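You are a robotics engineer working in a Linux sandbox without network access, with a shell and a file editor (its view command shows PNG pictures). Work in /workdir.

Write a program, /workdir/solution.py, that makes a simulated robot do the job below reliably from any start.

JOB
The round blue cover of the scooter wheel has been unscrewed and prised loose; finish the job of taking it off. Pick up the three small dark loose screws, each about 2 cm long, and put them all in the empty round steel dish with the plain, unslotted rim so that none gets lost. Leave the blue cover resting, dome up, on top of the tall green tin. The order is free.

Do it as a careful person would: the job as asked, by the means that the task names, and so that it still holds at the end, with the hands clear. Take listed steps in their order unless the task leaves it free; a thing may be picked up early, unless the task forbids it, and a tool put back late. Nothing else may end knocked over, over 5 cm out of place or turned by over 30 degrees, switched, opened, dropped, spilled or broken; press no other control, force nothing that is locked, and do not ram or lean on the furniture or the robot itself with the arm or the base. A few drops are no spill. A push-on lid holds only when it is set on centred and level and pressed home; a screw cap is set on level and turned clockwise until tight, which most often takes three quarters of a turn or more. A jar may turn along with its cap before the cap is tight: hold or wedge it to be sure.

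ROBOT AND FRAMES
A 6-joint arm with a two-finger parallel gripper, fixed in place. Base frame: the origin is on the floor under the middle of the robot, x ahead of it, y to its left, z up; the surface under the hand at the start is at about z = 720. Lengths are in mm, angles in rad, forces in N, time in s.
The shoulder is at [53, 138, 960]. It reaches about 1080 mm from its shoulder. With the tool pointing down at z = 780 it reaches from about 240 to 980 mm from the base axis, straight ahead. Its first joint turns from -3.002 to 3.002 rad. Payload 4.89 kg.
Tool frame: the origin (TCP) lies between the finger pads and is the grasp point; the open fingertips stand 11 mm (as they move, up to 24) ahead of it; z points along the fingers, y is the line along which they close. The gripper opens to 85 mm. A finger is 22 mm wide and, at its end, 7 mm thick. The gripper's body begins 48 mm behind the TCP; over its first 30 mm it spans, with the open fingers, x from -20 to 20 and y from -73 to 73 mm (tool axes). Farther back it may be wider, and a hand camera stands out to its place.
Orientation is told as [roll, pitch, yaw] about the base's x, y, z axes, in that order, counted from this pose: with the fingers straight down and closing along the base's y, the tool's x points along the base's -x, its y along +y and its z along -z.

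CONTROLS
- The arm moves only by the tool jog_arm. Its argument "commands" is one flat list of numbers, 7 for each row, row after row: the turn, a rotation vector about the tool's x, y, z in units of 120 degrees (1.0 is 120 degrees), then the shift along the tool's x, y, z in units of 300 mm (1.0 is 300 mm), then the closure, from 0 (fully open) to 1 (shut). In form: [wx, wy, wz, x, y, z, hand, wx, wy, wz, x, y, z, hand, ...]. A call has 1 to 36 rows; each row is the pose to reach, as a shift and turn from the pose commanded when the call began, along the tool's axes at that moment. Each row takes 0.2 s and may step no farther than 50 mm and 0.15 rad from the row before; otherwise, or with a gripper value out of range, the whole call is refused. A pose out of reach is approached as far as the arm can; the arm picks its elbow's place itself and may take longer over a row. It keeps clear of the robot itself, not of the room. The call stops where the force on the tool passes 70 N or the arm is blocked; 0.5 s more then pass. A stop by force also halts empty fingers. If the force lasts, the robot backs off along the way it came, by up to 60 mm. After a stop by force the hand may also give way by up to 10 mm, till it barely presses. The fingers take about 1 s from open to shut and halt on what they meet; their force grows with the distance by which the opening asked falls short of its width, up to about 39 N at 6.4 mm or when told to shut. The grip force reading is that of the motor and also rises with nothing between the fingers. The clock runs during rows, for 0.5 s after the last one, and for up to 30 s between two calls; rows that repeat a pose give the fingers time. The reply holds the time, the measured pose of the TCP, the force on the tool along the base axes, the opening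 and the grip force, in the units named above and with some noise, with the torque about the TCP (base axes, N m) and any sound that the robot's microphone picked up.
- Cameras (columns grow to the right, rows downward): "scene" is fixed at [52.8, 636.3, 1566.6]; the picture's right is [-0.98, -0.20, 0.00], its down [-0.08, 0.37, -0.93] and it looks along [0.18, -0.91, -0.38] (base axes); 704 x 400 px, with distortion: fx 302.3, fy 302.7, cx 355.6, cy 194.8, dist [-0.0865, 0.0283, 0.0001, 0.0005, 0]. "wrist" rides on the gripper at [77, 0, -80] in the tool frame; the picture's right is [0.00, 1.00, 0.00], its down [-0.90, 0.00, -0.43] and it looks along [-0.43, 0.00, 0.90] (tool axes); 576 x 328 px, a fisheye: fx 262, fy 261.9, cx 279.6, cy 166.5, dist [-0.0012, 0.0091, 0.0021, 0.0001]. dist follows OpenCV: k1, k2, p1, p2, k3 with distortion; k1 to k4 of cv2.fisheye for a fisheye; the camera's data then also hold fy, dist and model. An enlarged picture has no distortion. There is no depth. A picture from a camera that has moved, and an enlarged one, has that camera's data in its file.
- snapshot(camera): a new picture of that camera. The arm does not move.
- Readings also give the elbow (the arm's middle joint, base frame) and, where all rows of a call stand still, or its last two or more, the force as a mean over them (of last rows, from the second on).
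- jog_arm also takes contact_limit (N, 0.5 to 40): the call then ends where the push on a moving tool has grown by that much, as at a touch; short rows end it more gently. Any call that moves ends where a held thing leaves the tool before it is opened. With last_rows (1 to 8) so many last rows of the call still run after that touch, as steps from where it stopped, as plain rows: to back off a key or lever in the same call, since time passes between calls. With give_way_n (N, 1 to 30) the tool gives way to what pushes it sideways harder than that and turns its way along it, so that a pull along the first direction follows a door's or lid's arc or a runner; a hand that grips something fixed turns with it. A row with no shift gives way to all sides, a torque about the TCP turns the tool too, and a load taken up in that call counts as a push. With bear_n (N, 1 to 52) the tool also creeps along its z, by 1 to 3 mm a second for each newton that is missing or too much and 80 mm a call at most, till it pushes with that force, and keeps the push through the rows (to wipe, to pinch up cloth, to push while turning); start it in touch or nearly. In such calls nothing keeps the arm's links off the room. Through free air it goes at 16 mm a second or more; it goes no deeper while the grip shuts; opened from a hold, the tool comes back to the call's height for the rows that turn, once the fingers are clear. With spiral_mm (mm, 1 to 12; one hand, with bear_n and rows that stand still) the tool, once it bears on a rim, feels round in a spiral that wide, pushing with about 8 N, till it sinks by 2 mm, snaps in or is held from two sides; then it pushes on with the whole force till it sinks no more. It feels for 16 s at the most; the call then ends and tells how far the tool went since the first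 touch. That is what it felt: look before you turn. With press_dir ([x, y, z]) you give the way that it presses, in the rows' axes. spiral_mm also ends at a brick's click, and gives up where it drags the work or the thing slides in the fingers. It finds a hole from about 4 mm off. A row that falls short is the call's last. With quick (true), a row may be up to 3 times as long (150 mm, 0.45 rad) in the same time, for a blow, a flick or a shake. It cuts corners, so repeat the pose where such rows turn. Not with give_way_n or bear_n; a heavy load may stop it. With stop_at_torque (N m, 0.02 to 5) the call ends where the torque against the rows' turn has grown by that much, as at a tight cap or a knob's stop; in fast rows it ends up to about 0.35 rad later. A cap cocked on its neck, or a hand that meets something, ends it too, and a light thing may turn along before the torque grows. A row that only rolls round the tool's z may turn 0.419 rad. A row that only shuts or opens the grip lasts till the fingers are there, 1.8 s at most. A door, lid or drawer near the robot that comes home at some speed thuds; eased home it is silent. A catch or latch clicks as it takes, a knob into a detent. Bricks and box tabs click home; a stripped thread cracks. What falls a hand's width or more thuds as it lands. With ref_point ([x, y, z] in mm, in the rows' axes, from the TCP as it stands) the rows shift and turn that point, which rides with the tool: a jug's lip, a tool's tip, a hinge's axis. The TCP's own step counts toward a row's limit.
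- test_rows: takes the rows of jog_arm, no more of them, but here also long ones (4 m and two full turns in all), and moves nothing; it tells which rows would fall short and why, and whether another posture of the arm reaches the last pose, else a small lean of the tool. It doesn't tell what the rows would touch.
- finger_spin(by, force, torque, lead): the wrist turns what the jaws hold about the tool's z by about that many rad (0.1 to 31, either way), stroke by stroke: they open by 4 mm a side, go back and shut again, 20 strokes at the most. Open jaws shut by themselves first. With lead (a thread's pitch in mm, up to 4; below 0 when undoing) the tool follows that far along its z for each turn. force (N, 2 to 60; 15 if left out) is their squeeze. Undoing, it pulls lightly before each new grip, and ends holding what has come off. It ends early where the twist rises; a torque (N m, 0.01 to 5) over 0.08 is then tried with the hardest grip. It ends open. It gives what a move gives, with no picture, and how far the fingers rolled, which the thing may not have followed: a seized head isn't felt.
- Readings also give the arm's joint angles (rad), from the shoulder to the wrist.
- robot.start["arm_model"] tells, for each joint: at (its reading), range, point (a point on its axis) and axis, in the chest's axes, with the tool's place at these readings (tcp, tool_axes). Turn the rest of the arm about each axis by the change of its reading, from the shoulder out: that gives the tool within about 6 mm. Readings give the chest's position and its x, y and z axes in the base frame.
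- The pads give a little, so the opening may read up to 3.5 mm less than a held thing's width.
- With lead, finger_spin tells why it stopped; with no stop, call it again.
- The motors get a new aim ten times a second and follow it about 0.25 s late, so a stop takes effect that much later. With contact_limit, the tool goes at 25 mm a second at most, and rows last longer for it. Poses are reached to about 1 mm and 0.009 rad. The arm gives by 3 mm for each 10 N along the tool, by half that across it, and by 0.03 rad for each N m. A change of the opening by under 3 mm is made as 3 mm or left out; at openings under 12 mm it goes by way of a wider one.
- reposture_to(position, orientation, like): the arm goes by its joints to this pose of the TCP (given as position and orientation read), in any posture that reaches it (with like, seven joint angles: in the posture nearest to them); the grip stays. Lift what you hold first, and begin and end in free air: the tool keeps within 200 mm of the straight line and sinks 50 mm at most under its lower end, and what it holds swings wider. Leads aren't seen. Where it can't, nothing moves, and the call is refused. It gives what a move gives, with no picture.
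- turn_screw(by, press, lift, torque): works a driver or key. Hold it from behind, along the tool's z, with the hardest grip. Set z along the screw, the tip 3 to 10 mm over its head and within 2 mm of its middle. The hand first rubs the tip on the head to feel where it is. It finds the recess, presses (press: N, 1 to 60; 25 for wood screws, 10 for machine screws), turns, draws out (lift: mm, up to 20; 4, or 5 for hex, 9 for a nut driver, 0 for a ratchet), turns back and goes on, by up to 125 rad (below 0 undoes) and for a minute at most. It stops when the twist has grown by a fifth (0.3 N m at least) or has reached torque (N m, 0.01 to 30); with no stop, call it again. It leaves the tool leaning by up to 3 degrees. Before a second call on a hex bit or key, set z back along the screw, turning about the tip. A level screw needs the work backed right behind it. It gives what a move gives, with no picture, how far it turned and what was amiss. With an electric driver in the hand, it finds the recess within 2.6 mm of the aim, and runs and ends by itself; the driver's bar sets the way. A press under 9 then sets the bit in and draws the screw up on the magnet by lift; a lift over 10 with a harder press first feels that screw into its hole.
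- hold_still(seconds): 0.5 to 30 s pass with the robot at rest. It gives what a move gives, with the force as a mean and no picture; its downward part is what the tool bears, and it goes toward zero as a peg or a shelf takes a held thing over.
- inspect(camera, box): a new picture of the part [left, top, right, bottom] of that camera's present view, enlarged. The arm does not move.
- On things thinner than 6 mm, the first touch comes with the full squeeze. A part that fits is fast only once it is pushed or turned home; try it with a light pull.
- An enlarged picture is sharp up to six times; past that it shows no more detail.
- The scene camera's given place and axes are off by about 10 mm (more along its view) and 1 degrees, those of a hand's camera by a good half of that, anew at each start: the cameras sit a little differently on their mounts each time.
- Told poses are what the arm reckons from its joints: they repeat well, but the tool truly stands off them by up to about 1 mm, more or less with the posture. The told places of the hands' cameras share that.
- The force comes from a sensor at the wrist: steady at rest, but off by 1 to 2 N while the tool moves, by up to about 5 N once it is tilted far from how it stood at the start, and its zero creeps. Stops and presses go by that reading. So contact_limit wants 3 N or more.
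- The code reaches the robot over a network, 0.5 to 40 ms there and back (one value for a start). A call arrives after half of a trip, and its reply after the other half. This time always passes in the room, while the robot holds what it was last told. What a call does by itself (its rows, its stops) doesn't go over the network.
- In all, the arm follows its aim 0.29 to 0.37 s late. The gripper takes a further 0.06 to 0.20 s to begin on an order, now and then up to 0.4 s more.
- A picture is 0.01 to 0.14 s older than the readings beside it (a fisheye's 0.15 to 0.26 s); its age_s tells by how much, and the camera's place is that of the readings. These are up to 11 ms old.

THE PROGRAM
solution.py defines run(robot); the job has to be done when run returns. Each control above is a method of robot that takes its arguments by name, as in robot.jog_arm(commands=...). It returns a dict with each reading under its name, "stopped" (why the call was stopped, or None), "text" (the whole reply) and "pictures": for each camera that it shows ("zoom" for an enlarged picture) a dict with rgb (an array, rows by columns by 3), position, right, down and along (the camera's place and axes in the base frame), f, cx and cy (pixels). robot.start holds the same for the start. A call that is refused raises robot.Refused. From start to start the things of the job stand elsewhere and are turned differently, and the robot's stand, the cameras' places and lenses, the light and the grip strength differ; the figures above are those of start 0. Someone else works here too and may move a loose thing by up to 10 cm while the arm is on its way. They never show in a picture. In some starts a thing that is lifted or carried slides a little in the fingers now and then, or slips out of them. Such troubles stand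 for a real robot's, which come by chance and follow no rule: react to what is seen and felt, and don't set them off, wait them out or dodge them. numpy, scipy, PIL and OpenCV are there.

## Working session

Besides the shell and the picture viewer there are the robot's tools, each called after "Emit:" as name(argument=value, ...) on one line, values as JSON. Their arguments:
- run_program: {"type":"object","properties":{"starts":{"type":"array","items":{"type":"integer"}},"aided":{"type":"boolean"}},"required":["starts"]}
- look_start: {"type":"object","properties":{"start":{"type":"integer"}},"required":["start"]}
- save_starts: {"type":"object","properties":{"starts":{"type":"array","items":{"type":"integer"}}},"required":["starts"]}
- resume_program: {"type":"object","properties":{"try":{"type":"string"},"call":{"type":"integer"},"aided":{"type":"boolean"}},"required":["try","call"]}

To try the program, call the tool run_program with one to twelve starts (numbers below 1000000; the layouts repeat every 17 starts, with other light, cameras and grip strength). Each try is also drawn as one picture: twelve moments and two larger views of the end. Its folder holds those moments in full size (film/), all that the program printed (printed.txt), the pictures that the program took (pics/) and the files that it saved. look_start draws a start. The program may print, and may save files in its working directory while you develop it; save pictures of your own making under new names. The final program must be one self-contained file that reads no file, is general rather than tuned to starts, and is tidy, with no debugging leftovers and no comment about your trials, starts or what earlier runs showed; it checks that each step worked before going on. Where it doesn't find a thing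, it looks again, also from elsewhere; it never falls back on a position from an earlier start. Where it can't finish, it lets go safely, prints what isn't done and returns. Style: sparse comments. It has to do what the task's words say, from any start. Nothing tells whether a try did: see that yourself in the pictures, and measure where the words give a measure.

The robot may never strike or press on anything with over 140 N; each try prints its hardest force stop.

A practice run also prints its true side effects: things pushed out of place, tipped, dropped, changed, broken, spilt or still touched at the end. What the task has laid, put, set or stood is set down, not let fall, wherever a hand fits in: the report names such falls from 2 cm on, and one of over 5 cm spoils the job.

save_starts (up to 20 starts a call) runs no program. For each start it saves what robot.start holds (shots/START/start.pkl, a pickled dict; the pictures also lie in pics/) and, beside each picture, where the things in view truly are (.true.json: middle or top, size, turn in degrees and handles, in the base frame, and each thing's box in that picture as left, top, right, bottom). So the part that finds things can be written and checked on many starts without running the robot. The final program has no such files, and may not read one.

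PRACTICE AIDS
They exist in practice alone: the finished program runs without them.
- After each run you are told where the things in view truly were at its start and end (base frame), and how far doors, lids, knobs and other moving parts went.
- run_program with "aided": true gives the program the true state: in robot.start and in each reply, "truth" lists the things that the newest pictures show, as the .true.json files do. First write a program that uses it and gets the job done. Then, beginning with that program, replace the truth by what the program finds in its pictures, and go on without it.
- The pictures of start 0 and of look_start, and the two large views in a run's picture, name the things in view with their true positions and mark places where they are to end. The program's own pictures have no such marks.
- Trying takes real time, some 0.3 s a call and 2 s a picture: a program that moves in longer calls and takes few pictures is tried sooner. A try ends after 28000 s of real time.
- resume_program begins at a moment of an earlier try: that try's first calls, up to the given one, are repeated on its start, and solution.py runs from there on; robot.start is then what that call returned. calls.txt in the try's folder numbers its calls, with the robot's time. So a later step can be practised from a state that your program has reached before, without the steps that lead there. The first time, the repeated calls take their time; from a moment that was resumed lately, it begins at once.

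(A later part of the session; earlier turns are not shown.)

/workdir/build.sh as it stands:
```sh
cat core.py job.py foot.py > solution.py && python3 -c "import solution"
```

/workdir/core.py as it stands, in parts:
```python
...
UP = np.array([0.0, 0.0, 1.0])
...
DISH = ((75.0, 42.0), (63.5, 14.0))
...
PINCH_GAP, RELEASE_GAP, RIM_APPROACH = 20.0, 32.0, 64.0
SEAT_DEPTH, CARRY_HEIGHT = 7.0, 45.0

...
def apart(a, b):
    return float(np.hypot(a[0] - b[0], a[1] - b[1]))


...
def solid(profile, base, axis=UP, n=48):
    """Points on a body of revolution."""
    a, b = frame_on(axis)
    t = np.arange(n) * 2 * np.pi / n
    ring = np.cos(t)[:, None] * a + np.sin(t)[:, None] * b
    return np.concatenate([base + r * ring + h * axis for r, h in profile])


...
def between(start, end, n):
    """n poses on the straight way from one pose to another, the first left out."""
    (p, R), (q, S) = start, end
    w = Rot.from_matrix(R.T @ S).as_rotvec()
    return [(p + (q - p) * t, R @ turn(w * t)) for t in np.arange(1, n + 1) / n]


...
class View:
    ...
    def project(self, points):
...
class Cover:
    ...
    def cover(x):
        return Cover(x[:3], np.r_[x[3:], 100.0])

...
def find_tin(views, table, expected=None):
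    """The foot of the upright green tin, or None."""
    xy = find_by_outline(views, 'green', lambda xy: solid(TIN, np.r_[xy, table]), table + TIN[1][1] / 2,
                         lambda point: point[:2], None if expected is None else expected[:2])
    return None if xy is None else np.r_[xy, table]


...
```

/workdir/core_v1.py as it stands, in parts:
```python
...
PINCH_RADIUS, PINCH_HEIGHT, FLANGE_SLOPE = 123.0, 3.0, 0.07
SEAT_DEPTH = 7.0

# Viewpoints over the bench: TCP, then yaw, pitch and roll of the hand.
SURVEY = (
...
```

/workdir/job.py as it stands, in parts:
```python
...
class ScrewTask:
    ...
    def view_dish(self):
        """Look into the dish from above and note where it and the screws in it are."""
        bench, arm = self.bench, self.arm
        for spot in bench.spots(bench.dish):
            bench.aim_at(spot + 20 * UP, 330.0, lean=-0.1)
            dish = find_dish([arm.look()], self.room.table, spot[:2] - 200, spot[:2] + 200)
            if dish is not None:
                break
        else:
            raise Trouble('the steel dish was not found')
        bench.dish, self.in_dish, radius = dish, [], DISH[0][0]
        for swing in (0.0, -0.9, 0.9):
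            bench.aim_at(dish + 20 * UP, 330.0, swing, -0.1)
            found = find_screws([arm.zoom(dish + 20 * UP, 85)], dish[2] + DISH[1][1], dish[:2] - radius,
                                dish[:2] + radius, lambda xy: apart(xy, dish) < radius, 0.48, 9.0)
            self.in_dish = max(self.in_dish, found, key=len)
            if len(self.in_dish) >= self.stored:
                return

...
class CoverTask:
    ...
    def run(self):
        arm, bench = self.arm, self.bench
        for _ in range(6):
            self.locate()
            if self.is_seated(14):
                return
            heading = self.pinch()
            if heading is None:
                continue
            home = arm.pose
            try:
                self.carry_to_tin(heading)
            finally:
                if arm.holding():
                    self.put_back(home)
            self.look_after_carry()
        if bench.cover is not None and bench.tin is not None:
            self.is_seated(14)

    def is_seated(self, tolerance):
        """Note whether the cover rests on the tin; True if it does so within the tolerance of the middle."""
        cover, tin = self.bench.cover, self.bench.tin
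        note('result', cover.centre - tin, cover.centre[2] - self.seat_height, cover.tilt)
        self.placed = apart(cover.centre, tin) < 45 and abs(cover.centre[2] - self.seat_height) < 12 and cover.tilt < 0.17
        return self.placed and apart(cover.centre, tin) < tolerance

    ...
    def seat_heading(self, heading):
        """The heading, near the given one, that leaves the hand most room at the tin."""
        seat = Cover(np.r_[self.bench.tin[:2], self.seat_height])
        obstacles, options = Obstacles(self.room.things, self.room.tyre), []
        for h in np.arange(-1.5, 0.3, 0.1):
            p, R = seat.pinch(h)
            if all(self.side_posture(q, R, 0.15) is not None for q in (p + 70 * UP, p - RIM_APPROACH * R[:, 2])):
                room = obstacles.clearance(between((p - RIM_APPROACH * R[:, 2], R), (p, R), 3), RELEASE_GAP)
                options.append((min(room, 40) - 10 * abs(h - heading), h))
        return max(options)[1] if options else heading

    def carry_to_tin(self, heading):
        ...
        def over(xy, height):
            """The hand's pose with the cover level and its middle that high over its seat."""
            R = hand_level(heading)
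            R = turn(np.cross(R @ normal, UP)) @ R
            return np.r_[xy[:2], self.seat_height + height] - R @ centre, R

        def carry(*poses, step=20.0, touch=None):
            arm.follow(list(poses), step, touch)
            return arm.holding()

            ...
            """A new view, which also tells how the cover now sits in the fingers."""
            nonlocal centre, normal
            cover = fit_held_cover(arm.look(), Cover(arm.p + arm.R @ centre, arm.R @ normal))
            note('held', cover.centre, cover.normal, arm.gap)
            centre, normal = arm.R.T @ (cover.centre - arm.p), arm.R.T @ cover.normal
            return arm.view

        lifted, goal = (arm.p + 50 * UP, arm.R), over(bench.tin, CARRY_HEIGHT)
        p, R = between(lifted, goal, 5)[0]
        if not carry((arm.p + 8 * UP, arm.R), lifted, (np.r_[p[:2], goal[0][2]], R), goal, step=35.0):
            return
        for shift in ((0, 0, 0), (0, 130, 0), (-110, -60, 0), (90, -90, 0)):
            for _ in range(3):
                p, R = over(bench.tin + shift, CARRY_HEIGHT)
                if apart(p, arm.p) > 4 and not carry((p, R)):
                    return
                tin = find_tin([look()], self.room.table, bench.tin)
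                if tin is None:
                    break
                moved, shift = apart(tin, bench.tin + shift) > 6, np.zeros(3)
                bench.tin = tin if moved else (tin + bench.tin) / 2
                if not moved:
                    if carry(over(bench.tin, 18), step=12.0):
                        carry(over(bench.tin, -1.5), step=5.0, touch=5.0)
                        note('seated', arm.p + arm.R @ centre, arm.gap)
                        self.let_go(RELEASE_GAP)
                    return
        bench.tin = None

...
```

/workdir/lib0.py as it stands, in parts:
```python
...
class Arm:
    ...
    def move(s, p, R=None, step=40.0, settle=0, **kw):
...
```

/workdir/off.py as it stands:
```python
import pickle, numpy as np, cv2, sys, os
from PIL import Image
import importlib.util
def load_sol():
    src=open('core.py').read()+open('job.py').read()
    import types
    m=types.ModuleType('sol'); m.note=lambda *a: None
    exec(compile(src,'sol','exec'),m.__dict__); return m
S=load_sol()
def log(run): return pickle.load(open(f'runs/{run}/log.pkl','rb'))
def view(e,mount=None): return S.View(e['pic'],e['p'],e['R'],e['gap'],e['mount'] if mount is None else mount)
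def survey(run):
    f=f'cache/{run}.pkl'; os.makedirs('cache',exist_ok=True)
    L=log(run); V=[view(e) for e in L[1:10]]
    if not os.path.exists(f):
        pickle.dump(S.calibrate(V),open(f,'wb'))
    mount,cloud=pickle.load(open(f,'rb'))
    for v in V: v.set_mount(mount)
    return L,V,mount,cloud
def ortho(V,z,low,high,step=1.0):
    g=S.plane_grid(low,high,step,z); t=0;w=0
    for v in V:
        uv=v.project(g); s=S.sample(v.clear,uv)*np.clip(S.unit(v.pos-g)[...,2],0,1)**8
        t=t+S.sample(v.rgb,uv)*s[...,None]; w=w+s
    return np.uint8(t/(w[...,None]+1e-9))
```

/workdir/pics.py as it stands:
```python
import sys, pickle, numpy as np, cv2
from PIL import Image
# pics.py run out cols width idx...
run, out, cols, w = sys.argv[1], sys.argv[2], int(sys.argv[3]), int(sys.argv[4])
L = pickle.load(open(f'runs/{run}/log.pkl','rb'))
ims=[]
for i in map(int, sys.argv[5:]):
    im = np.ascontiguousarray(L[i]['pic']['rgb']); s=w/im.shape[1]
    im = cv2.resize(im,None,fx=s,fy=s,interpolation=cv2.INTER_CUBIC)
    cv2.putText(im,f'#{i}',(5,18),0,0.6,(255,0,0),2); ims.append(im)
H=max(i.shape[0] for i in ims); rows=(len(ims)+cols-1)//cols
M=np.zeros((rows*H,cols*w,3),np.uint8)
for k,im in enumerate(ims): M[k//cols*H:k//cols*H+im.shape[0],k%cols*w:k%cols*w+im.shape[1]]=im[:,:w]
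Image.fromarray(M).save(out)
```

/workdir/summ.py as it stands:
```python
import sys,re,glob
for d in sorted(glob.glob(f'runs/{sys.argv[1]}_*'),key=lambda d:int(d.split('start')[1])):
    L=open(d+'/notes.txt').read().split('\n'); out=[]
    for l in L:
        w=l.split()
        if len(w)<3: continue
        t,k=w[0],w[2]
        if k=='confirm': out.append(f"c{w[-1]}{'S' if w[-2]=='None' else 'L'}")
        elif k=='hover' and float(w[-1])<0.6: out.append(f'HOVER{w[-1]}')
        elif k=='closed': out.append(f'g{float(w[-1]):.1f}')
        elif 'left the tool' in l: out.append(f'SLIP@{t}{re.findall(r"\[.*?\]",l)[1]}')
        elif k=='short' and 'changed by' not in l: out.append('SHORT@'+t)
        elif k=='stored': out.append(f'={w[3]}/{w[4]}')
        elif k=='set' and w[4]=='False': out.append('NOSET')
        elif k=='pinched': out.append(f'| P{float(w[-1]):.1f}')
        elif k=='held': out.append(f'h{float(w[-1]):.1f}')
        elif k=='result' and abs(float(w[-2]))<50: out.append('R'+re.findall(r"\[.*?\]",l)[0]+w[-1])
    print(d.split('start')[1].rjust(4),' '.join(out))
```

```bash
cd /workdir && python3 - <<'E'
s=open('job.py').read()
s=s.replace('''            self.in_dish = max(self.in_dish, found, key=len)
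''','''            found = [screw for screw in found if apart(screw.centre, dish) < DISH[1][0]]
            self.in_dish = max(self.in_dish, found, key=len)
''')
s=s.replace("self.is_seated(14)","self.is_seated()")
s=s.replace('''    def is_seated(self, tolerance):
        """Note whether the cover rests on the tin; True if it does so within the tolerance of the middle."""''','''    def is_seated(self):
        """Note whether the cover rests on the tin; True if it is also well centred."""''')
s=s.replace("return self.placed and apart(cover.centre, tin) < tolerance","return self.placed and apart(cover.centre, tin) < 18")
open('job.py','w').write(s)
E
sh build.sh
```

```text
(no output)
```

Emit:
run_program(starts=[44,45,46,47,48,49,50,51,52,53,54,55])

```text
start 44: the program ran to its end; ended at 197 s after 119 calls; force stops 0; side effects: none; picture: runs/017_start44/film.png
truly, at the start (base frame, mm): steel parts dish middle [621.0, -19.0, 741.0], turned 167.0 degrees; wheel cover middle [550.0, -340.0, 824.0], turned -90.0 degrees; grease tin middle [578.0, -764.0, 809.0], turned -160.0 degrees
truly, at the end (base frame, mm): cover screw middle [595.0, -38.0, 744.0], turned -40.0 degrees; steel parts dish middle [621.0, -19.0, 741.0], turned 167.0 degrees; cover screw middle [610.0, 7.0, 744.0], turned -18.0 degrees; cover screw middle [650.0, -19.0, 744.0], turned -129.0 degrees; wheel cover middle [577.0, -771.0, 902.0], turned -87.0 degrees; grease tin middle [578.0, -764.0, 809.0], turned -160.0 degrees; scooter wheel middle [670.0, -400.0, 767.0], turned -90.0 degrees
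Done: the screws are in the dish and the cover rests on the tin.

start 45: the program ran to its end; ended at 195 s after 119 calls; force stops 0; side effects: none; picture: runs/017_start45/film.png
truly, at the start (base frame, mm): steel parts dish middle [737.0, 51.0, 741.0], turned -180.0 degrees; cover screw middle [854.0, 145.0, 860.0], turned -171.0 degrees; cover screw middle [911.0, 78.0, 860.0], turned 29.0 degrees; wheel cover middle [500.0, -240.0, 824.0], turned -90.0 degrees; grease tin middle [521.0, -637.0, 809.0], turned 37.0 degrees; scooter wheel middle [620.0, -300.0, 767.0], turned -90.0 degrees; screwdriver middle [874.0, -135.0, 865.0], turned 6.0 degrees
truly, at the end (base frame, mm): cover screw middle [727.0, 80.0, 744.0], turned 9.0 degrees; steel parts dish middle [737.0, 51.0, 741.0], turned -180.0 degrees; cover screw middle [712.0, 34.0, 744.0], turned -177.0 degrees; cover screw middle [766.0, 52.0, 744.0], turned 28.0 degrees; wheel cover middle [521.0, -638.0, 901.0], turned -90.0 degrees; grease tin middle [521.0, -637.0, 809.0], turned 37.0 degrees; scooter wheel middle [620.0, -300.0, 767.0], turned -90.0 degrees
Done: the screws are in the dish and the cover rests on the tin.

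start 46: the program ran to its end; ended at 201 s after 119 calls; force stops 0; side effects: none; picture: runs/017_start46/film.png
truly, at the start (base frame, mm): steel parts dish middle [740.0, 63.0, 741.0], turned 117.0 degrees; wheel cover middle [500.0, -290.0, 824.0], turned -90.0 degrees; grease tin middle [513.0, -722.0, 809.0], turned 12.0 degrees; scooter wheel middle [620.0, -350.0, 767.0], turned -90.0 degrees
truly, at the end (base frame, mm): cover screw middle [730.0, 91.0, 744.0], turned 101.0 degrees; steel parts dish middle [740.0, 63.0, 741.0], turned 117.0 degrees; cover screw middle [714.0, 44.0, 744.0], turned 170.0 degrees; cover screw middle [770.0, 62.0, 744.0], turned -102.0 degrees; wheel cover middle [514.0, -724.0, 901.0], turned -90.0 degrees; grease tin middle [513.0, -722.0, 809.0], turned 12.0 degrees; scooter wheel middle [620.0, -350.0, 767.0], turned -90.0 degrees
truly, parts that move: wheel axle turns from 0 (shut) to 360 (open) degrees: 0 at the start, 0 to 0 on the way, 0 at the end
Done: the screws are in the dish and the cover rests on the tin.

start 47: the program ran to its end; ended at 228 s after 139 calls; force stops 0; side effects: green can was pushed out of place; picture: runs/017_start47/film.png
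truly, at the start (base frame, mm): steel parts dish middle [707.0, 115.0, 741.0], turned -71.0 degrees; wheel cover middle [500.0, -240.0, 824.0], turned -90.0 degrees; grease tin middle [528.0, -648.0, 809.0], turned 0.0 degrees; scooter wheel middle [620.0, -300.0, 767.0], turned -90.0 degrees
truly, at the end (base frame, mm): cover screw middle [683.0, 96.0, 739.0], turned -68.0 degrees; steel parts dish middle [707.0, 115.0, 741.0], turned -70.0 degrees; cover screw middle [737.0, 113.0, 744.0], turned 45.0 degrees; cover screw middle [698.0, 142.0, 744.0], turned 146.0 degrees; wheel cover middle [549.0, -739.0, 903.0], turned -90.0 degrees; grease tin middle [541.0, -727.0, 809.0], turned 0.0 degrees; scooter wheel middle [620.0, -300.0, 767.0], turned -90.0 degrees
Done: the screws are in the dish and the cover rests on the tin.

start 48: the program ran to its end; ended at 196 s after 118 calls; force stops 0; side effects: none; picture: runs/017_start48/film.png
truly, at the start (base frame, mm): cover screw middle [891.0, -41.0, 860.0], turned -37.0 degrees; steel parts dish middle [709.0, 11.0, 741.0], turned -4.0 degrees; cover screw middle [899.0, -5.0, 860.0], turned 135.0 degrees; cover screw middle [907.0, -76.0, 860.0], turned -140.0 degrees; wheel cover middle [550.0, -340.0, 824.0], turned -90.0 degrees; grease tin middle [556.0, -733.0, 809.0], turned -88.0 degrees; scooter wheel middle [670.0, -400.0, 767.0], turned -90.0 degrees
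truly, at the end (base frame, mm): cover screw middle [684.0, -7.0, 744.0], turned -37.0 degrees; steel parts dish middle [709.0, 11.0, 741.0], turned -4.0 degrees; cover screw middle [738.0, 12.0, 744.0], turned 136.0 degrees; cover screw middle [699.0, 41.0, 744.0], turned -134.0 degrees; wheel cover middle [558.0, -735.0, 901.0], turned -87.0 degrees; grease tin middle [556.0, -733.0, 809.0], turned -88.0 degrees; scooter wheel middle [670.0, -400.0, 767.0], turned -90.0 degrees
Done: the screws are in the dish and the cover rests on the tin.

start 49: the program ran to its end; ended at 234 s after 138 calls; force stops 0; side effects: none; picture: runs/017_start49/film.png
truly, at the start (base frame, mm): steel parts dish middle [555.0, 118.0, 741.0], turned 126.0 degrees; wheel cover middle [500.0, -240.0, 824.0], turned -90.0 degrees; grease tin middle [516.0, -649.0, 809.0], turned -91.0 degrees; scooter wheel middle [620.0, -300.0, 767.0], turned -90.0 degrees
truly, at the end (base frame, mm): cover screw middle [544.0, 147.0, 744.0], turned -93.0 degrees; steel parts dish middle [555.0, 118.0, 741.0], turned 126.0 degrees; cover screw middle [528.0, 100.0, 739.0], turned 101.0 degrees; cover screw middle [585.0, 119.0, 744.0], turned -169.0 degrees; wheel cover middle [516.0, -649.0, 901.0], turned -90.0 degrees; grease tin middle [516.0, -649.0, 809.0], turned -91.0 degrees; scooter wheel middle [620.0, -300.0, 767.0], turned -90.0 degrees
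Done: the screws are in the dish and the cover rests on the tin.

start 50: the program ran to its end; ended at 184 s after 112 calls; force stops 0; side effects: none; picture: runs/017_start50/film.png
truly, at the start (base frame, mm): cover screw middle [940.0, 137.0, 860.0], turned 62.0 degrees; steel parts dish middle [646.0, -2.0, 741.0], turned -94.0 degrees; cover screw middle [855.0, 46.0, 860.0], turned 11.0 degrees; cover screw middle [868.0, -19.0, 860.0], turned 65.0 degrees; wheel cover middle [500.0, -290.0, 824.0], turned -90.0 degrees; grease tin middle [509.0, -691.0, 809.0], turned 89.0 degrees; spark plug middle [791.0, 301.0, 926.0], turned -90.0 degrees
truly, at the end (base frame, mm): cover screw middle [633.0, 27.0, 744.0], turned 48.0 degrees; steel parts dish middle [646.0, -2.0, 741.0], turned -94.0 degrees; cover screw middle [675.0, -1.0, 744.0], turned 9.0 degrees; cover screw middle [633.0, -34.0, 739.0], turned -62.0 degrees; wheel cover middle [509.0, -691.0, 901.0], turned -90.0 degrees; grease tin middle [509.0, -691.0, 809.0], turned 89.0 degrees; scooter wheel middle [620.0, -350.0, 767.0], turned -90.0 degrees
Done: the screws are in the dish and the cover rests on the tin.

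start 51: the program ran to its end; ended at 203 s after 120 calls; force stops 0; side effects: none; picture: runs/017_start51/film.png
truly, at the start (base frame, mm): cover screw middle [908.0, -9.0, 860.0], turned 138.0 degrees; steel parts dish middle [649.0, -28.0, 741.0], turned -17.0 degrees; cover screw middle [897.0, 60.0, 860.0], turned -153.0 degrees; cover screw middle [838.0, 124.0, 860.0], turned -54.0 degrees; wheel cover middle [500.0, -290.0, 824.0], turned -90.0 degrees; grease tin middle [510.0, -752.0, 809.0], turned -175.0 degrees; spark plug middle [791.0, 301.0, 926.0], turned -90.0 degrees
truly, at the end (base frame, mm): cover screw middle [678.0, -30.0, 744.0], turned 136.0 degrees; steel parts dish middle [649.0, -28.0, 741.0], turned -17.0 degrees; cover screw middle [624.0, -48.0, 744.0], turned -160.0 degrees; cover screw middle [639.0, -1.0, 744.0], turned -53.0 degrees; wheel cover middle [509.0, -753.0, 900.0], turned -90.0 degrees; grease tin middle [510.0, -752.0, 809.0], turned -175.0 degrees; scooter wheel middle [620.0, -350.0, 767.0], turned -90.0 degrees
Done: the screws are in the dish and the cover rests on the tin.

start 52: the program ran to its end; ended at 233 s after 134 calls; force stops 0; side effects: none; picture: runs/017_start52/film.png
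truly, at the start (base frame, mm): steel parts dish middle [569.0, 51.0, 741.0], turned 177.0 degrees; wheel cover middle [500.0, -290.0, 824.0], turned -90.0 degrees; grease tin middle [511.0, -729.0, 809.0], turned 96.0 degrees; scooter wheel middle [620.0, -350.0, 767.0], turned -90.0 degrees
truly, at the end (base frame, mm): cover screw middle [559.0, 80.0, 744.0], turned 178.0 degrees; steel parts dish middle [569.0, 51.0, 741.0], turned 177.0 degrees; cover screw middle [566.0, 38.0, 739.0], turned 87.0 degrees; cover screw middle [599.0, 51.0, 744.0], turned -167.0 degrees; wheel cover middle [511.0, -729.0, 901.0], turned -90.0 degrees; grease tin middle [511.0, -729.0, 809.0], turned 96.0 degrees; scooter wheel middle [620.0, -350.0, 767.0], turned -90.0 degrees
Done: the screws are in the dish and the cover rests on the tin.

start 53: the program ran to its end; ended at 226 s after 137 calls; force stops 0; side effects: none; picture: runs/017_start53/film.png
truly, at the start (base frame, mm): steel parts dish middle [578.0, -19.0, 741.0], turned 87.0 degrees; cover screw middle [906.0, -40.0, 860.0], turned -39.0 degrees; wheel cover middle [500.0, -290.0, 824.0], turned -90.0 degrees; grease tin middle [549.0, -753.0, 809.0], turned -1.0 degrees; scooter wheel middle [620.0, -350.0, 767.0], turned -90.0 degrees
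truly, at the end (base frame, mm): cover screw middle [568.0, 8.0, 744.0], turned 144.0 degrees; steel parts dish middle [578.0, -19.0, 741.0], turned 87.0 degrees; cover screw middle [610.0, -18.0, 744.0], turned 64.0 degrees; cover screw middle [551.0, -38.0, 739.0], turned 53.0 degrees; wheel cover middle [549.0, -753.0, 901.0], turned -91.0 degrees; grease tin middle [549.0, -753.0, 809.0], turned -1.0 degrees; scooter wheel middle [620.0, -350.0, 767.0], turned -90.0 degrees
truly, parts that move: wheel axle turns from 0 (shut) to 360 (open) degrees: 0 at the start, 0 to 0 on the way, 0 at the end
Done: the screws are in the dish and the cover rests on the tin.

start 54: the program ran to its end; ended at 218 s after 133 calls; force stops 0; side effects: none; picture: runs/017_start54/film.png
truly, at the start (base frame, mm): cover screw middle [910.0, -73.0, 860.0], turned -88.0 degrees; steel parts dish middle [741.0, -1.0, 741.0], turned 24.0 degrees; cover screw middle [881.0, -69.0, 860.0], turned -123.0 degrees; cover screw middle [879.0, 66.0, 860.0], turned -97.0 degrees; wheel cover middle [500.0, -340.0, 824.0], turned -90.0 degrees; grease tin middle [505.0, -755.0, 809.0], turned -92.0 degrees; spark plug middle [791.0, 251.0, 926.0], turned -90.0 degrees
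truly, at the end (base frame, mm): cover screw middle [737.0, -15.0, 739.0], turned -125.0 degrees; steel parts dish middle [741.0, -1.0, 741.0], turned 24.0 degrees; cover screw middle [732.0, 28.0, 744.0], turned -118.0 degrees; cover screw middle [772.0, 0.0, 744.0], turned -102.0 degrees; wheel cover middle [509.0, -759.0, 902.0], turned -91.0 degrees; grease tin middle [505.0, -755.0, 809.0], turned -92.0 degrees; scooter wheel middle [620.0, -400.0, 767.0], turned -90.0 degrees
Done: the screws are in the dish and the cover rests on the tin.

start 55: the program ran to its end; ended at 233 s after 138 calls; force stops 0; side effects: none; picture: runs/017_start55/film.png
truly, at the start (base frame, mm): steel parts dish middle [739.0, 76.0, 741.0], turned -174.0 degrees; wheel cover middle [500.0, -290.0, 824.0], turned -90.0 degrees; grease tin middle [507.0, -672.0, 809.0], turned 179.0 degrees; spark plug middle [791.0, 301.0, 926.0], turned -90.0 degrees
truly, at the end (base frame, mm): cover screw middle [729.0, 104.0, 744.0], turned 154.0 degrees; steel parts dish middle [739.0, 76.0, 741.0], turned -174.0 degrees; cover screw middle [769.0, 75.0, 744.0], turned 118.0 degrees; cover screw middle [713.0, 56.0, 739.0], turned -83.0 degrees; wheel cover middle [507.0, -672.0, 901.0], turned -90.0 degrees; grease tin middle [507.0, -672.0, 809.0], turned 179.0 degrees; scooter wheel middle [620.0, -350.0, 767.0], turned -90.0 degrees
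truly, parts that move: wheel axle turns from 0 (shut) to 360 (open) degrees: 0 at the start, 0 to 0 on the way, 0 at the end
Done: the screws are in the dish and the cover rests on the tin.
```

```bash
cd /workdir && python3 summ.py 017; sed -n '/result/,$p' runs/017_start47/notes.txt | cut -c1-200; head -5 runs/017_start47/notes.txt | cut -c1-150; cat runs/017_start47/printed.txt; ls runs/017_start47 runs/017_start47/film; tail -32 runs/017_start47/calls.txt | cut -c1-200
```

```text
  44 c0.87S g11.5 =1/1 c0.86S g11.5 =2/2 c0.90S g11.5 =3/3 | P4.4 h4.4 R[-0.3 -5.7 171.7]0.06
  45 c0.85S g11.6 =1/1 c0.83S g11.6 =2/2 c0.83S g11.6 =3/3 | P4.4 h4.4 R[0.3 0.8 170.2]0.01
  46 c0.88S g11.6 =1/1 c0.89S g11.6 =2/2 c0.89S g11.6 =3/3 | P4.4 h4.4 R[1.1 -1.5 170.7]0.04
  47 c0.90S HOVER0.24 c0.85S g11.6 =1/1 c0.88S g11.6 =2/2 c0.76L g11.6 =3/3 | P4.3 h4.3 h4.3 R[7.9 -10.5 172.0]0.08
  48 c0.90S g11.2 =1/1 c0.88S g11.5 =2/2 c0.92S g11.5 =3/3 | P4.5 h4.5 R[2.1 -1.8 171.4]0.05
  49 c0.89S g11.5 =1/1 c0.90S g0.0 c0.90S g11.2 =2/2 c0.70L g11.5 =3/3 | P4.3 h4.3 R[-0.1 0.3 170.9]0.00
  50 c0.89S g11.7 SLIP@66.5[677.9 -1.6 873.3] =1/1 c0.91S g11.7 =2/2 c0.87S g11.7 =3/3 | P4.3 h4.3 R[-0.3 1.7 172.2]0.00
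  51 c0.89S g11.5 =1/1 c0.92S g11.5 =2/2 c0.91S g11.5 =3/3 | P4.3 h4.3 R[-1.2 0.4 171.0]0.04
  52 c0.90S HOVER0.15 c0.82S g11.6 =1/1 c0.81S g11.6 =2/2 c0.67L g11.6 =3/3 | P4.4 h4.4 R[1.1 -1.1 168.2]0.01
  53 c0.88S g0.0 c0.88S g11.7 =1/1 c0.85S g11.7 =2/2 c0.72L g11.7 =3/3 | P4.4 h4.4 R[0.6 1.2 171.3]0.00
  54 c0.88S g11.6 =1/1 c0.89S g11.6 =2/2 c0.89S HOVER0.34 c0.64L g11.6 =3/3 | P4.4 h4.4 R[3.1 -2.0 173.0]0.06
  55 c0.88S g0.0 c0.87S g11.5 =1/1 c0.84S g11.5 =2/2 c0.72L g11.5 =3/3 | P4.5 h4.5 R[0.0 0.8 171.6]0.01
 180.1 #33 result [-27.6 408.1 93.7] -77.28 0.03
 180.1 #33 headings ((8.23, -1.00), (7.90, -0.95), (6.91, -1.05), (5.61, -1.10))
 183.9 #33 refused it found no way there; nothing moved
 195.1 #35 blue [499.7 -239.9 813.2 -2.3 2.1] (314, 2, 2)
 195.1 #35 headings ((8.08, -1.00), (7.88, -0.95), (6.98, -1.05), (5.55, -1.10))
 205.2 #35 at rim -1.00 [-0.089 0.152 -0.125]
 207.5 #35 pinched 4.30
 212.1 #36 held [528.0 -647.7 944.9] [-0.024 0.016 1.000] 4.30
 212.1 #36 green [540.4 -728.5] (213, 1, 1)
 214.3 #37 held [539.8 -728.5 935.6] [0.001 0.000 1.000] 4.30
 214.3 #37 green [540.2 -727.5] (152, 1, 1)
 217.8 #37 short [479.8 -633.8 893.2] [479.5 -634.3 898.2] stopped in row 5: the force on the tool changed by as much as was asked; the commanded pose now lies on the ro
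 217.8 #37 seated [540.6 -728.2 895.1] 4.30
 228.2 #39 blue [548.1 -738.4 891.9 4.4 -7.0] (359, 2, 2)
 228.2 #39 green [540.1 -727.9] (166, 2, 2)
 228.2 #39 result [7.9 -10.5 172.0] 1.01 0.08
 228.2 #39 cpu 32.77
  25.1 #9 room [2.7 1.7 7.2 -0.0 -0.0 -0.0] 719.92 849.79 [620.4 -300.7 719.9] 434.59 2543
  25.1 #9 dish [706.0 114.0] 0.95
  25.1 #9 blue [500.1 -240.5 813.6 -2.6 1.4] (680, 7, 9)
  25.1 #9 green [527.7 -648.7] (367, 4, 9)
  25.1 #9 screws 849.79 (([905.8 174.4], 0.67), ([907.0 144.5], 0.66), ([870.5 127.3], 0.64), ([990.6 -12.2], 0.50))
Done: the screws are in the dish and the cover rests on the tin.
runs/017_start47:
calls.txt
film
film.png
log.pkl
notes.txt
pics
printed.txt
solution.py

runs/017_start47/film:
00_0s.png
01_19s.png
02_47s.png
03_65s.png
04_76s.png
05_94s.png
06_104s.png
07_126s.png
08_145s.png
09_172s.png
10_195s.png
11_228s.png
107 178.7 s jog_arm
108 178.7 s snapshot
109 180.1 s jog_arm
110 180.1 s inspect
111 183.9 s jog_arm
112 185.8 s jog_arm
113 191.4 s reposture_to
114 192.2 s jog_arm
115 193.4 s jog_arm
116 193.5 s snapshot
117 195.1 s jog_arm
118 195.1 s snapshot
119 196.0 s test_rows
120 197.6 s jog_arm
121 199.2 s jog_arm
122 202.1 s jog_arm
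123 205.2 s jog_arm
124 207.5 s jog_arm
125 212.1 s jog_arm
126 212.1 s snapshot
127 214.3 s jog_arm
128 214.3 s snapshot
129 216.2 s jog_arm
130 217.8 s jog_arm
131 219.8 s jog_arm
132 222.1 s jog_arm
133 223.7 s jog_arm
134 225.3 s jog_arm
135 226.6 s jog_arm
136 226.6 s snapshot
137 228.2 s jog_arm
138 228.2 s snapshot
```

View /workdir/runs/017_start47/film.png

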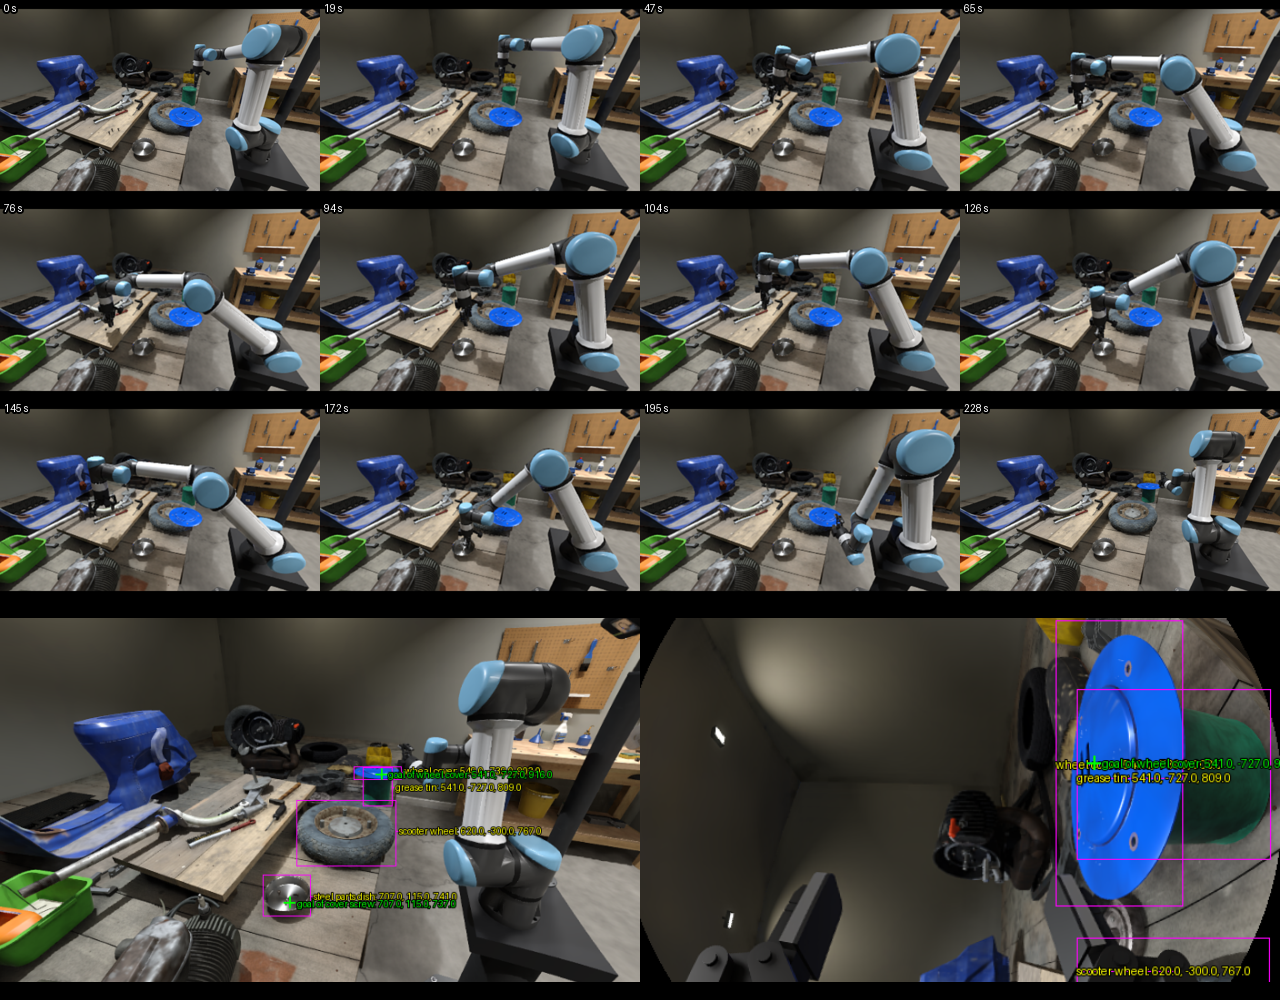

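```bash
cd /workdir && cat > t14.py <<'E'
from off import *
L=log('017_start47'); 
for i,e in enumerate(L):
    if e['pic'].get('model')=='fisheye' and i>9:
        print(i,e['tag'],e['p'].round(),S.find_tin([view(e)],719.9,np.array([528,-648,719.9])))
E
python3 t14.py; python3 pics.py 017_start47 v/a.png 2 700 34 35 36 37
```

```text
16 83.5 [736. 114. 809.] None
17 93.7 [668. 103. 970.] None
22 119.0 [697. 144. 807.] None
23 129.1 [667. 103. 970.] None
25 133.9 [ 829.  194. 1038.] None
26 136.0 [ 828.  154. 1038.] None
27 138.0 [ 848.  121. 1038.] None
31 168.6 [683.  96. 806.] None
32 178.7 [667. 103. 970.] None
34 193.4 [416. -76. 985.] None
35 195.1 [417. -76. 898.] None
36 212.1 [ 467. -554.  946.] [ 540.44667229 -728.52598403  719.9       ]
37 214.3 [ 480. -634.  940.] [ 540.24209352 -727.50479246  719.9       ]
38 226.6 [ 440. -574.  964.] [ 540.3013272 -727.9475989  719.9      ]
39 228.2 [ 439. -572. 1044.] None
```

View /workdir/v/a.png

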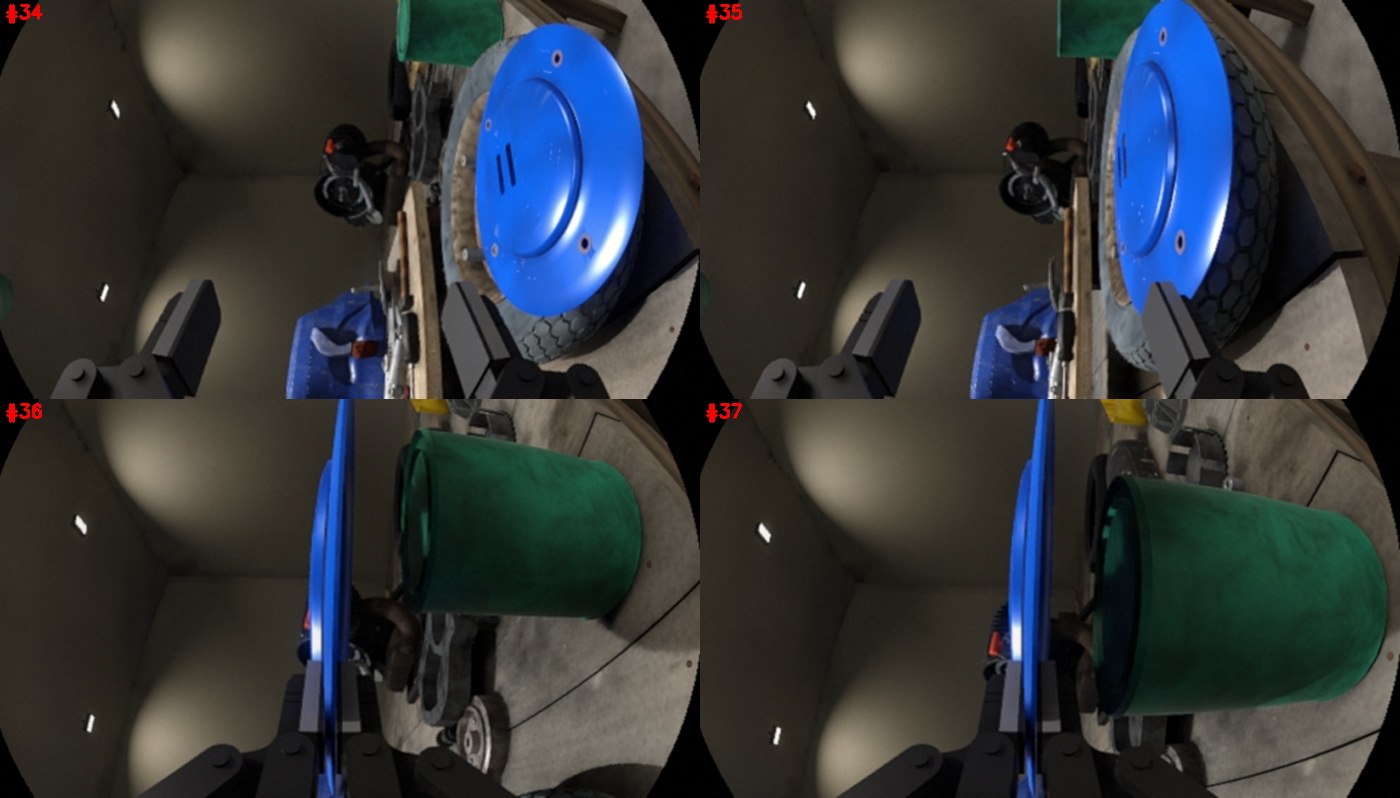

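```bash
cd /workdir && cat > t14.py <<'E'
from off import *
L=log('017_start47'); ims=[]
for i in (34,35):
    v=view(L[i]); im=cv2.resize(v.rgb,None,fx=4,fy=4,interpolation=cv2.INTER_CUBIC)
    for xy,c in (((528,-648),(255,0,0)),((541,-727),(255,255,0))):
        for p in v.project(S.solid(S.TIN,np.r_[xy,720],n=100)): cv2.circle(im,tuple(np.int32((p+.5)*4)),2,c,-1)
    ims.append(im[:400,1100:1800])
Image.fromarray(np.hstack(ims)).save('v/a.png')
E
python3 t14.py
```

```text
(no output)
```

View /workdir/v/a.png

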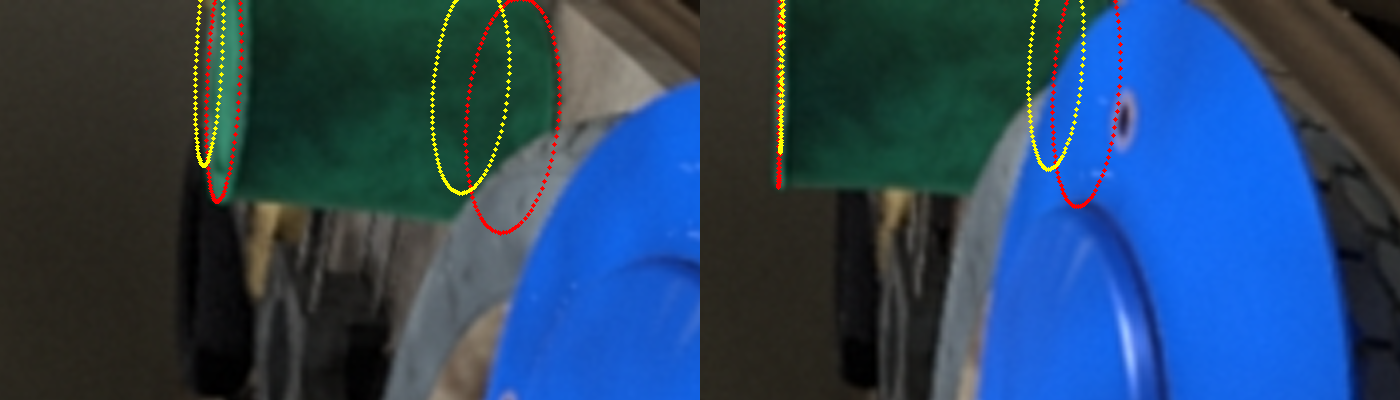

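```bash
cd /workdir && cat > exp3.py <<'E'


def run(robot):
    a = Arm(robot); a.closure = 1.0
    def rep(tag, r=None):
        t = robot.snapshot(camera='wrist')['truth'] + robot.snapshot(camera='scene')['truth']
        d = {x.get('name', str(x)[:30]): x for x in t}
        print(tag, a.p, a.r['finger_gap'], a.r['ft_force'], [(k[:12], v['centre'], v.get('tilt'), v.get('foot_top_z')) for k, v in d.items() if 'tin' in k or 'wheel cover' in k])
    rep('start')
    p0 = a.p.copy(); R = a.R.copy()
    goal = np.array([467, -554, 938.])
    a.move(p0 + [0, 0, 50], R, step=25); rep('lift')
    q = p0 + (goal - p0) / 5; q[2] = goal[2]
    a.move(q, R, step=35); rep('diag')
    for t in (0.25, 0.4, 0.55, 0.7, 0.85, 1.0):
        a.move(q + (goal - q) * t, R, step=35); rep(t)
E
cat lib0.py exp3.py > solution.py
```

```text
(no output)
```

Emit:
resume_program(try="017_start47", call=124, aided=true)

```text
start 47: the program ran to its end; ended at 218 s after 26 calls; force stops 0; side effects: cover is still touched; picture: runs/018_start47/film.png
truly, at the start (base frame, mm): steel parts dish middle [707.0, 115.0, 741.0], turned -71.0 degrees; wheel cover middle [500.0, -240.0, 824.0], turned -90.0 degrees; grease tin middle [528.0, -648.0, 809.0], turned 0.0 degrees; scooter wheel middle [620.0, -300.0, 767.0], turned -90.0 degrees
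truly, at the end (base frame, mm): steel parts dish middle [707.0, 115.0, 741.0], turned -70.0 degrees; wheel cover middle [533.0, -659.0, 948.0], turned -91.0 degrees; grease tin middle [528.0, -648.0, 809.0], turned 0.0 degrees; scooter wheel middle [620.0, -300.0, 767.0], turned -90.0 degrees; clutch cover middle [606.0, -867.0, 740.0], turned -90.0 degrees; brake drum middle [862.0, -591.0, 738.0], turned -90.0 degrees
start [ 439.9 -145.2  814.9] 4.3 [3.3, 3.4, 2.0] [('wheel cover', [500.0, -239.0, 826.0], 2, [811.0, 841.0]), ('grease tin', [528.0, -648.0, 809.0], 0, [720.0, 898.0])]
lift [ 439.2 -144.8  865.3] 4.3 [3.1, 3.4, -2.3] [('wheel cover', [499.0, -239.0, 878.0], 2, [860.0, 895.0]), ('grease tin', [528.0, -648.0, 809.0], 0, [720.0, 898.0])]
diag [ 444.5 -226.7  938.5] 4.3 [3.1, 3.9, -2.4] [('wheel cover', [506.0, -324.0, 950.0], 2, [934.0, 966.0]), ('grease tin', [528.0, -648.0, 809.0], 0, [720.0, 898.0])]
0.25 [ 451.1 -308.9  938.2] 7.2 [3.1, 3.5, -1.3] [('wheel cover', [517.0, -414.0, 946.0], 1, [933.0, 958.0]), ('grease tin', [528.0, -648.0, 809.0], 0, [720.0, 898.0])]
0.4 [ 454.5 -357.8  938.7] 4.3 [2.7, 3.6, -1.7] [('wheel cover', [520.0, -462.0, 950.0], 2, [935.0, 966.0]), ('grease tin', [528.0, -648.0, 809.0], 0, [720.0, 898.0])]
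0.55 [ 457.  -406.1  937. ] 4.3 [2.5, 3.6, -2.3] [('wheel cover', [522.0, -511.0, 948.0], 1, [934.0, 961.0]), ('grease tin', [528.0, -648.0, 809.0], 0, [720.0, 898.0])]
0.7 [ 460.2 -456.5  937.9] 4.3 [2.8, 3.8, -2.1] [('wheel cover', [525.0, -561.0, 948.0], 1, [935.0, 962.0]), ('grease tin', [528.0, -648.0, 809.0], 0, [720.0, 898.0])]
0.85 [ 463.8 -505.1  938.7] 4.3 [2.8, 3.9, -2.1] [('wheel cover', [530.0, -609.0, 949.0], 1, [936.0, 963.0]), ('grease tin', [528.0, -648.0, 809.0], 0, [720.0, 898.0])]
1.0 [ 466.9 -554.1  937.5] 4.3 [2.7, 3.2, -2.2] [('wheel cover', [533.0, -659.0, 948.0], 1, [935.0, 961.0]), ('grease tin', [528.0, -648.0, 809.0], 0, [720.0, 898.0])]
```

```bash
cd /workdir && cat > exp3.py <<'E'


def run(robot):
    a = Arm(robot); a.closure = 1.0
    def rep(tag, r=None):
        t = robot.snapshot(camera='wrist')['truth'] + robot.snapshot(camera='scene')['truth']
        d = {x.get('name', str(x)[:30]): x for x in t}
        print(tag, a.p, a.r['finger_gap'], a.r['ft_force'], [(k[:12], v['centre'], v.get('tilt'), v.get('foot_top_z')) for k, v in d.items() if 'tin' in k or 'wheel cover' in k])
    rep('start'); print(robot.start['text'])
E
cat lib0.py exp3.py > solution.py
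```

```text
(no output)
```

Emit:
resume_program(try="017_start47", call=125, aided=true)

```text
start 47: the program ran to its end; ended at 212 s after 2 calls; force stops 0; side effects: cover is still touched; picture: runs/019_start47/film.png
truly, at the start (base frame, mm): steel parts dish middle [707.0, 115.0, 741.0], turned -71.0 degrees; wheel cover middle [500.0, -240.0, 824.0], turned -90.0 degrees; grease tin middle [528.0, -648.0, 809.0], turned 0.0 degrees; scooter wheel middle [620.0, -300.0, 767.0], turned -90.0 degrees
truly, at the end (base frame, mm): steel parts dish middle [707.0, 115.0, 741.0], turned -70.0 degrees; wheel cover middle [527.0, -648.0, 957.0], turned -90.0 degrees; grease tin middle [528.0, -648.0, 809.0], turned 0.0 degrees; scooter wheel middle [620.0, -300.0, 767.0], turned -90.0 degrees; clutch cover middle [606.0, -867.0, 740.0], turned -90.0 degrees; brake drum middle [862.0, -591.0, 738.0], turned -90.0 degrees
start [ 466.6 -553.7  945.5] 4.3 [3.2, 3.8, -2.3] [('wheel cover', [527.0, -648.0, 957.0], 2, [941.0, 973.0]), ('grease tin', [528.0, -648.0, 809.0], 0, [720.0, 898.0])]
time: 212.1
position: [466.6, -553.7, 945.5]
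orientation: [-1.653, -0.002, 0.576]
ft_force: [3.2, 3.8, -2.3]
mean force: [3.27, 2.95, -2.27]
moment: [0.6, 0.42, -0.64]
finger_gap: 4.3
grasp_force: 36.1
joint angles: [-1.211, 0.454, 0.0, 2.058, 1.023, -1.356, 1.59]
elbow: [132.1, -171.9, 1342.1]
joints allow a turn about the tool's z of: [1.396, -4.538]
chest position: [0.3, -0.1, 959.9]
chest axes: [[1.0, 0.0, -0.0001], [0.0, 1.0, 0.0001], [0.0001, -0.0001, 1.0]]
```

```bash
cd /workdir && cat > exp3.py <<'E'


def run(robot):
    a = Arm(robot); a.closure = 1.0
    def rep(tag):
        d = [x for x in a.r.get('truth', []) if 'wheel cover' in str(x)]
        if d:
            v = d[0]; c = np.array(v['centre']) - a.p
            s = (a.r['finger_gap'], round(float(np.hypot(*c[:2]))), v.get('tilt'), round(v['foot_top_z'][0] - a.p[2]))
            print(a.r['time'], s, end='; ')
    p0 = a.p.copy(); R = a.R.copy()
    a.move(p0 + [0, 0, 100], R, step=35); rep('lift')
    for k in range(40):
        a.move(p0 + [0, -35 * abs((k + 3) % 6 - 3) - 35, 100], R, step=40); rep(k)
E
cat lib0.py exp3.py > solution.py
```

```text
(no output)
```

Emit:
resume_program(try="017_start47", call=124, aided=true)

```text
start 47: the program ran to its end; ended at 245 s after 41 calls; force stops 0; side effects: cover is still touched; picture: runs/020_start47/film.png
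truly, at the start (base frame, mm): steel parts dish middle [707.0, 115.0, 741.0], turned -71.0 degrees; wheel cover middle [500.0, -240.0, 824.0], turned -90.0 degrees; grease tin middle [528.0, -648.0, 809.0], turned 0.0 degrees; scooter wheel middle [620.0, -300.0, 767.0], turned -90.0 degrees
truly, at the end (base frame, mm): steel parts dish middle [707.0, 115.0, 741.0], turned -70.0 degrees; wheel cover middle [503.0, -385.0, 926.0], turned -91.0 degrees; grease tin middle [528.0, -648.0, 809.0], turned 0.0 degrees; scooter wheel middle [620.0, -300.0, 767.0], turned -90.0 degrees
209.6 (4.3, 112, 2, -5); 210.8 (4.3, 112, 2, -6); 211.6 (4.3, 112, 2, -4); 212.6 (4.3, 112, 2, -5); 213.4 (4.3, 111, 2, -5); 214.2 (4.3, 112, 2, -4); 215.0 (4.3, 112, 2, -5); 215.9 (4.3, 112, 2, -4); 216.7 (4.3, 112, 1, -4); 217.5 (4.3, 112, 2, -4); 218.3 (4.3, 112, 2, -4); 219.2 (4.3, 111, 2, -4); 220.0 (4.3, 112, 2, -5); 220.8 (4.3, 112, 2, -5); 221.8 (4.3, 112, 2, -5); 222.6 (4.3, 112, 2, -4); 223.4 (4.3, 112, 2, -5); 224.2 (4.3, 112, 2, -5); 225.2 (4.3, 112, 2, -4); 226.1 (4.3, 112, 2, -4); 226.9 (4.3, 112, 2, -4); 227.7 (4.3, 112, 2, -4); 228.5 (4.3, 112, 2, -4); 229.4 (4.3, 116, 2, -4); 230.3 (4.3, 118, 2, -4); 231.2 (4.3, 118, 1, -4); 232.0 (4.3, 119, 2, -4); 232.8 (4.3, 118, 1, -3); 233.7 (4.3, 118, 1, -3); 234.5 (4.3, 119, 1, -3); 235.5 (4.3, 118, 1, -4); 236.3 (4.3, 118, 1, -4); 237.1 (4.3, 118, 1, -4); 237.9 (4.3, 118, 1, -4); 238.8 (4.3, 118, 1, -3); 239.6 (4.3, 118, 2, -4); 240.5 (4.3, 119, 2, -3); 241.5 (4.3, 118, 1, -4); 242.3 (4.3, 118, 1, -3); 244.0 (4.3, 119, 1, -4); 244.8 (4.3, 119, 1, -3);
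```

```bash
cd /workdir && python3 - <<'E'
s=open('core.py').read()
s=s.replace("SEAT_DEPTH, CARRY_HEIGHT = 7.0, 45.0","SEAT_DEPTH = 7.0\n# High enough for a cover that sags in the fingers to clear the tin.\nCARRY_HEIGHT = 90.0")
open('core.py','w').write(s)
s=open('job.py').read()
s=s.replace("for q in (p + 70 * UP, p - RIM_APPROACH * R[:, 2])):","for q in (p + CARRY_HEIGHT * UP, p - RIM_APPROACH * R[:, 2])):")
s=s.replace("p, R = between(lifted, goal, 5)[0]","p, R = between(lifted, goal, 4)[0]")
s=s.replace("if carry(over(bench.tin, 18), step=12.0):","if carry(over(bench.tin, 18), step=20.0):")
open('job.py','w').write(s)
E
sh build.sh
```

```text
(no output)
```

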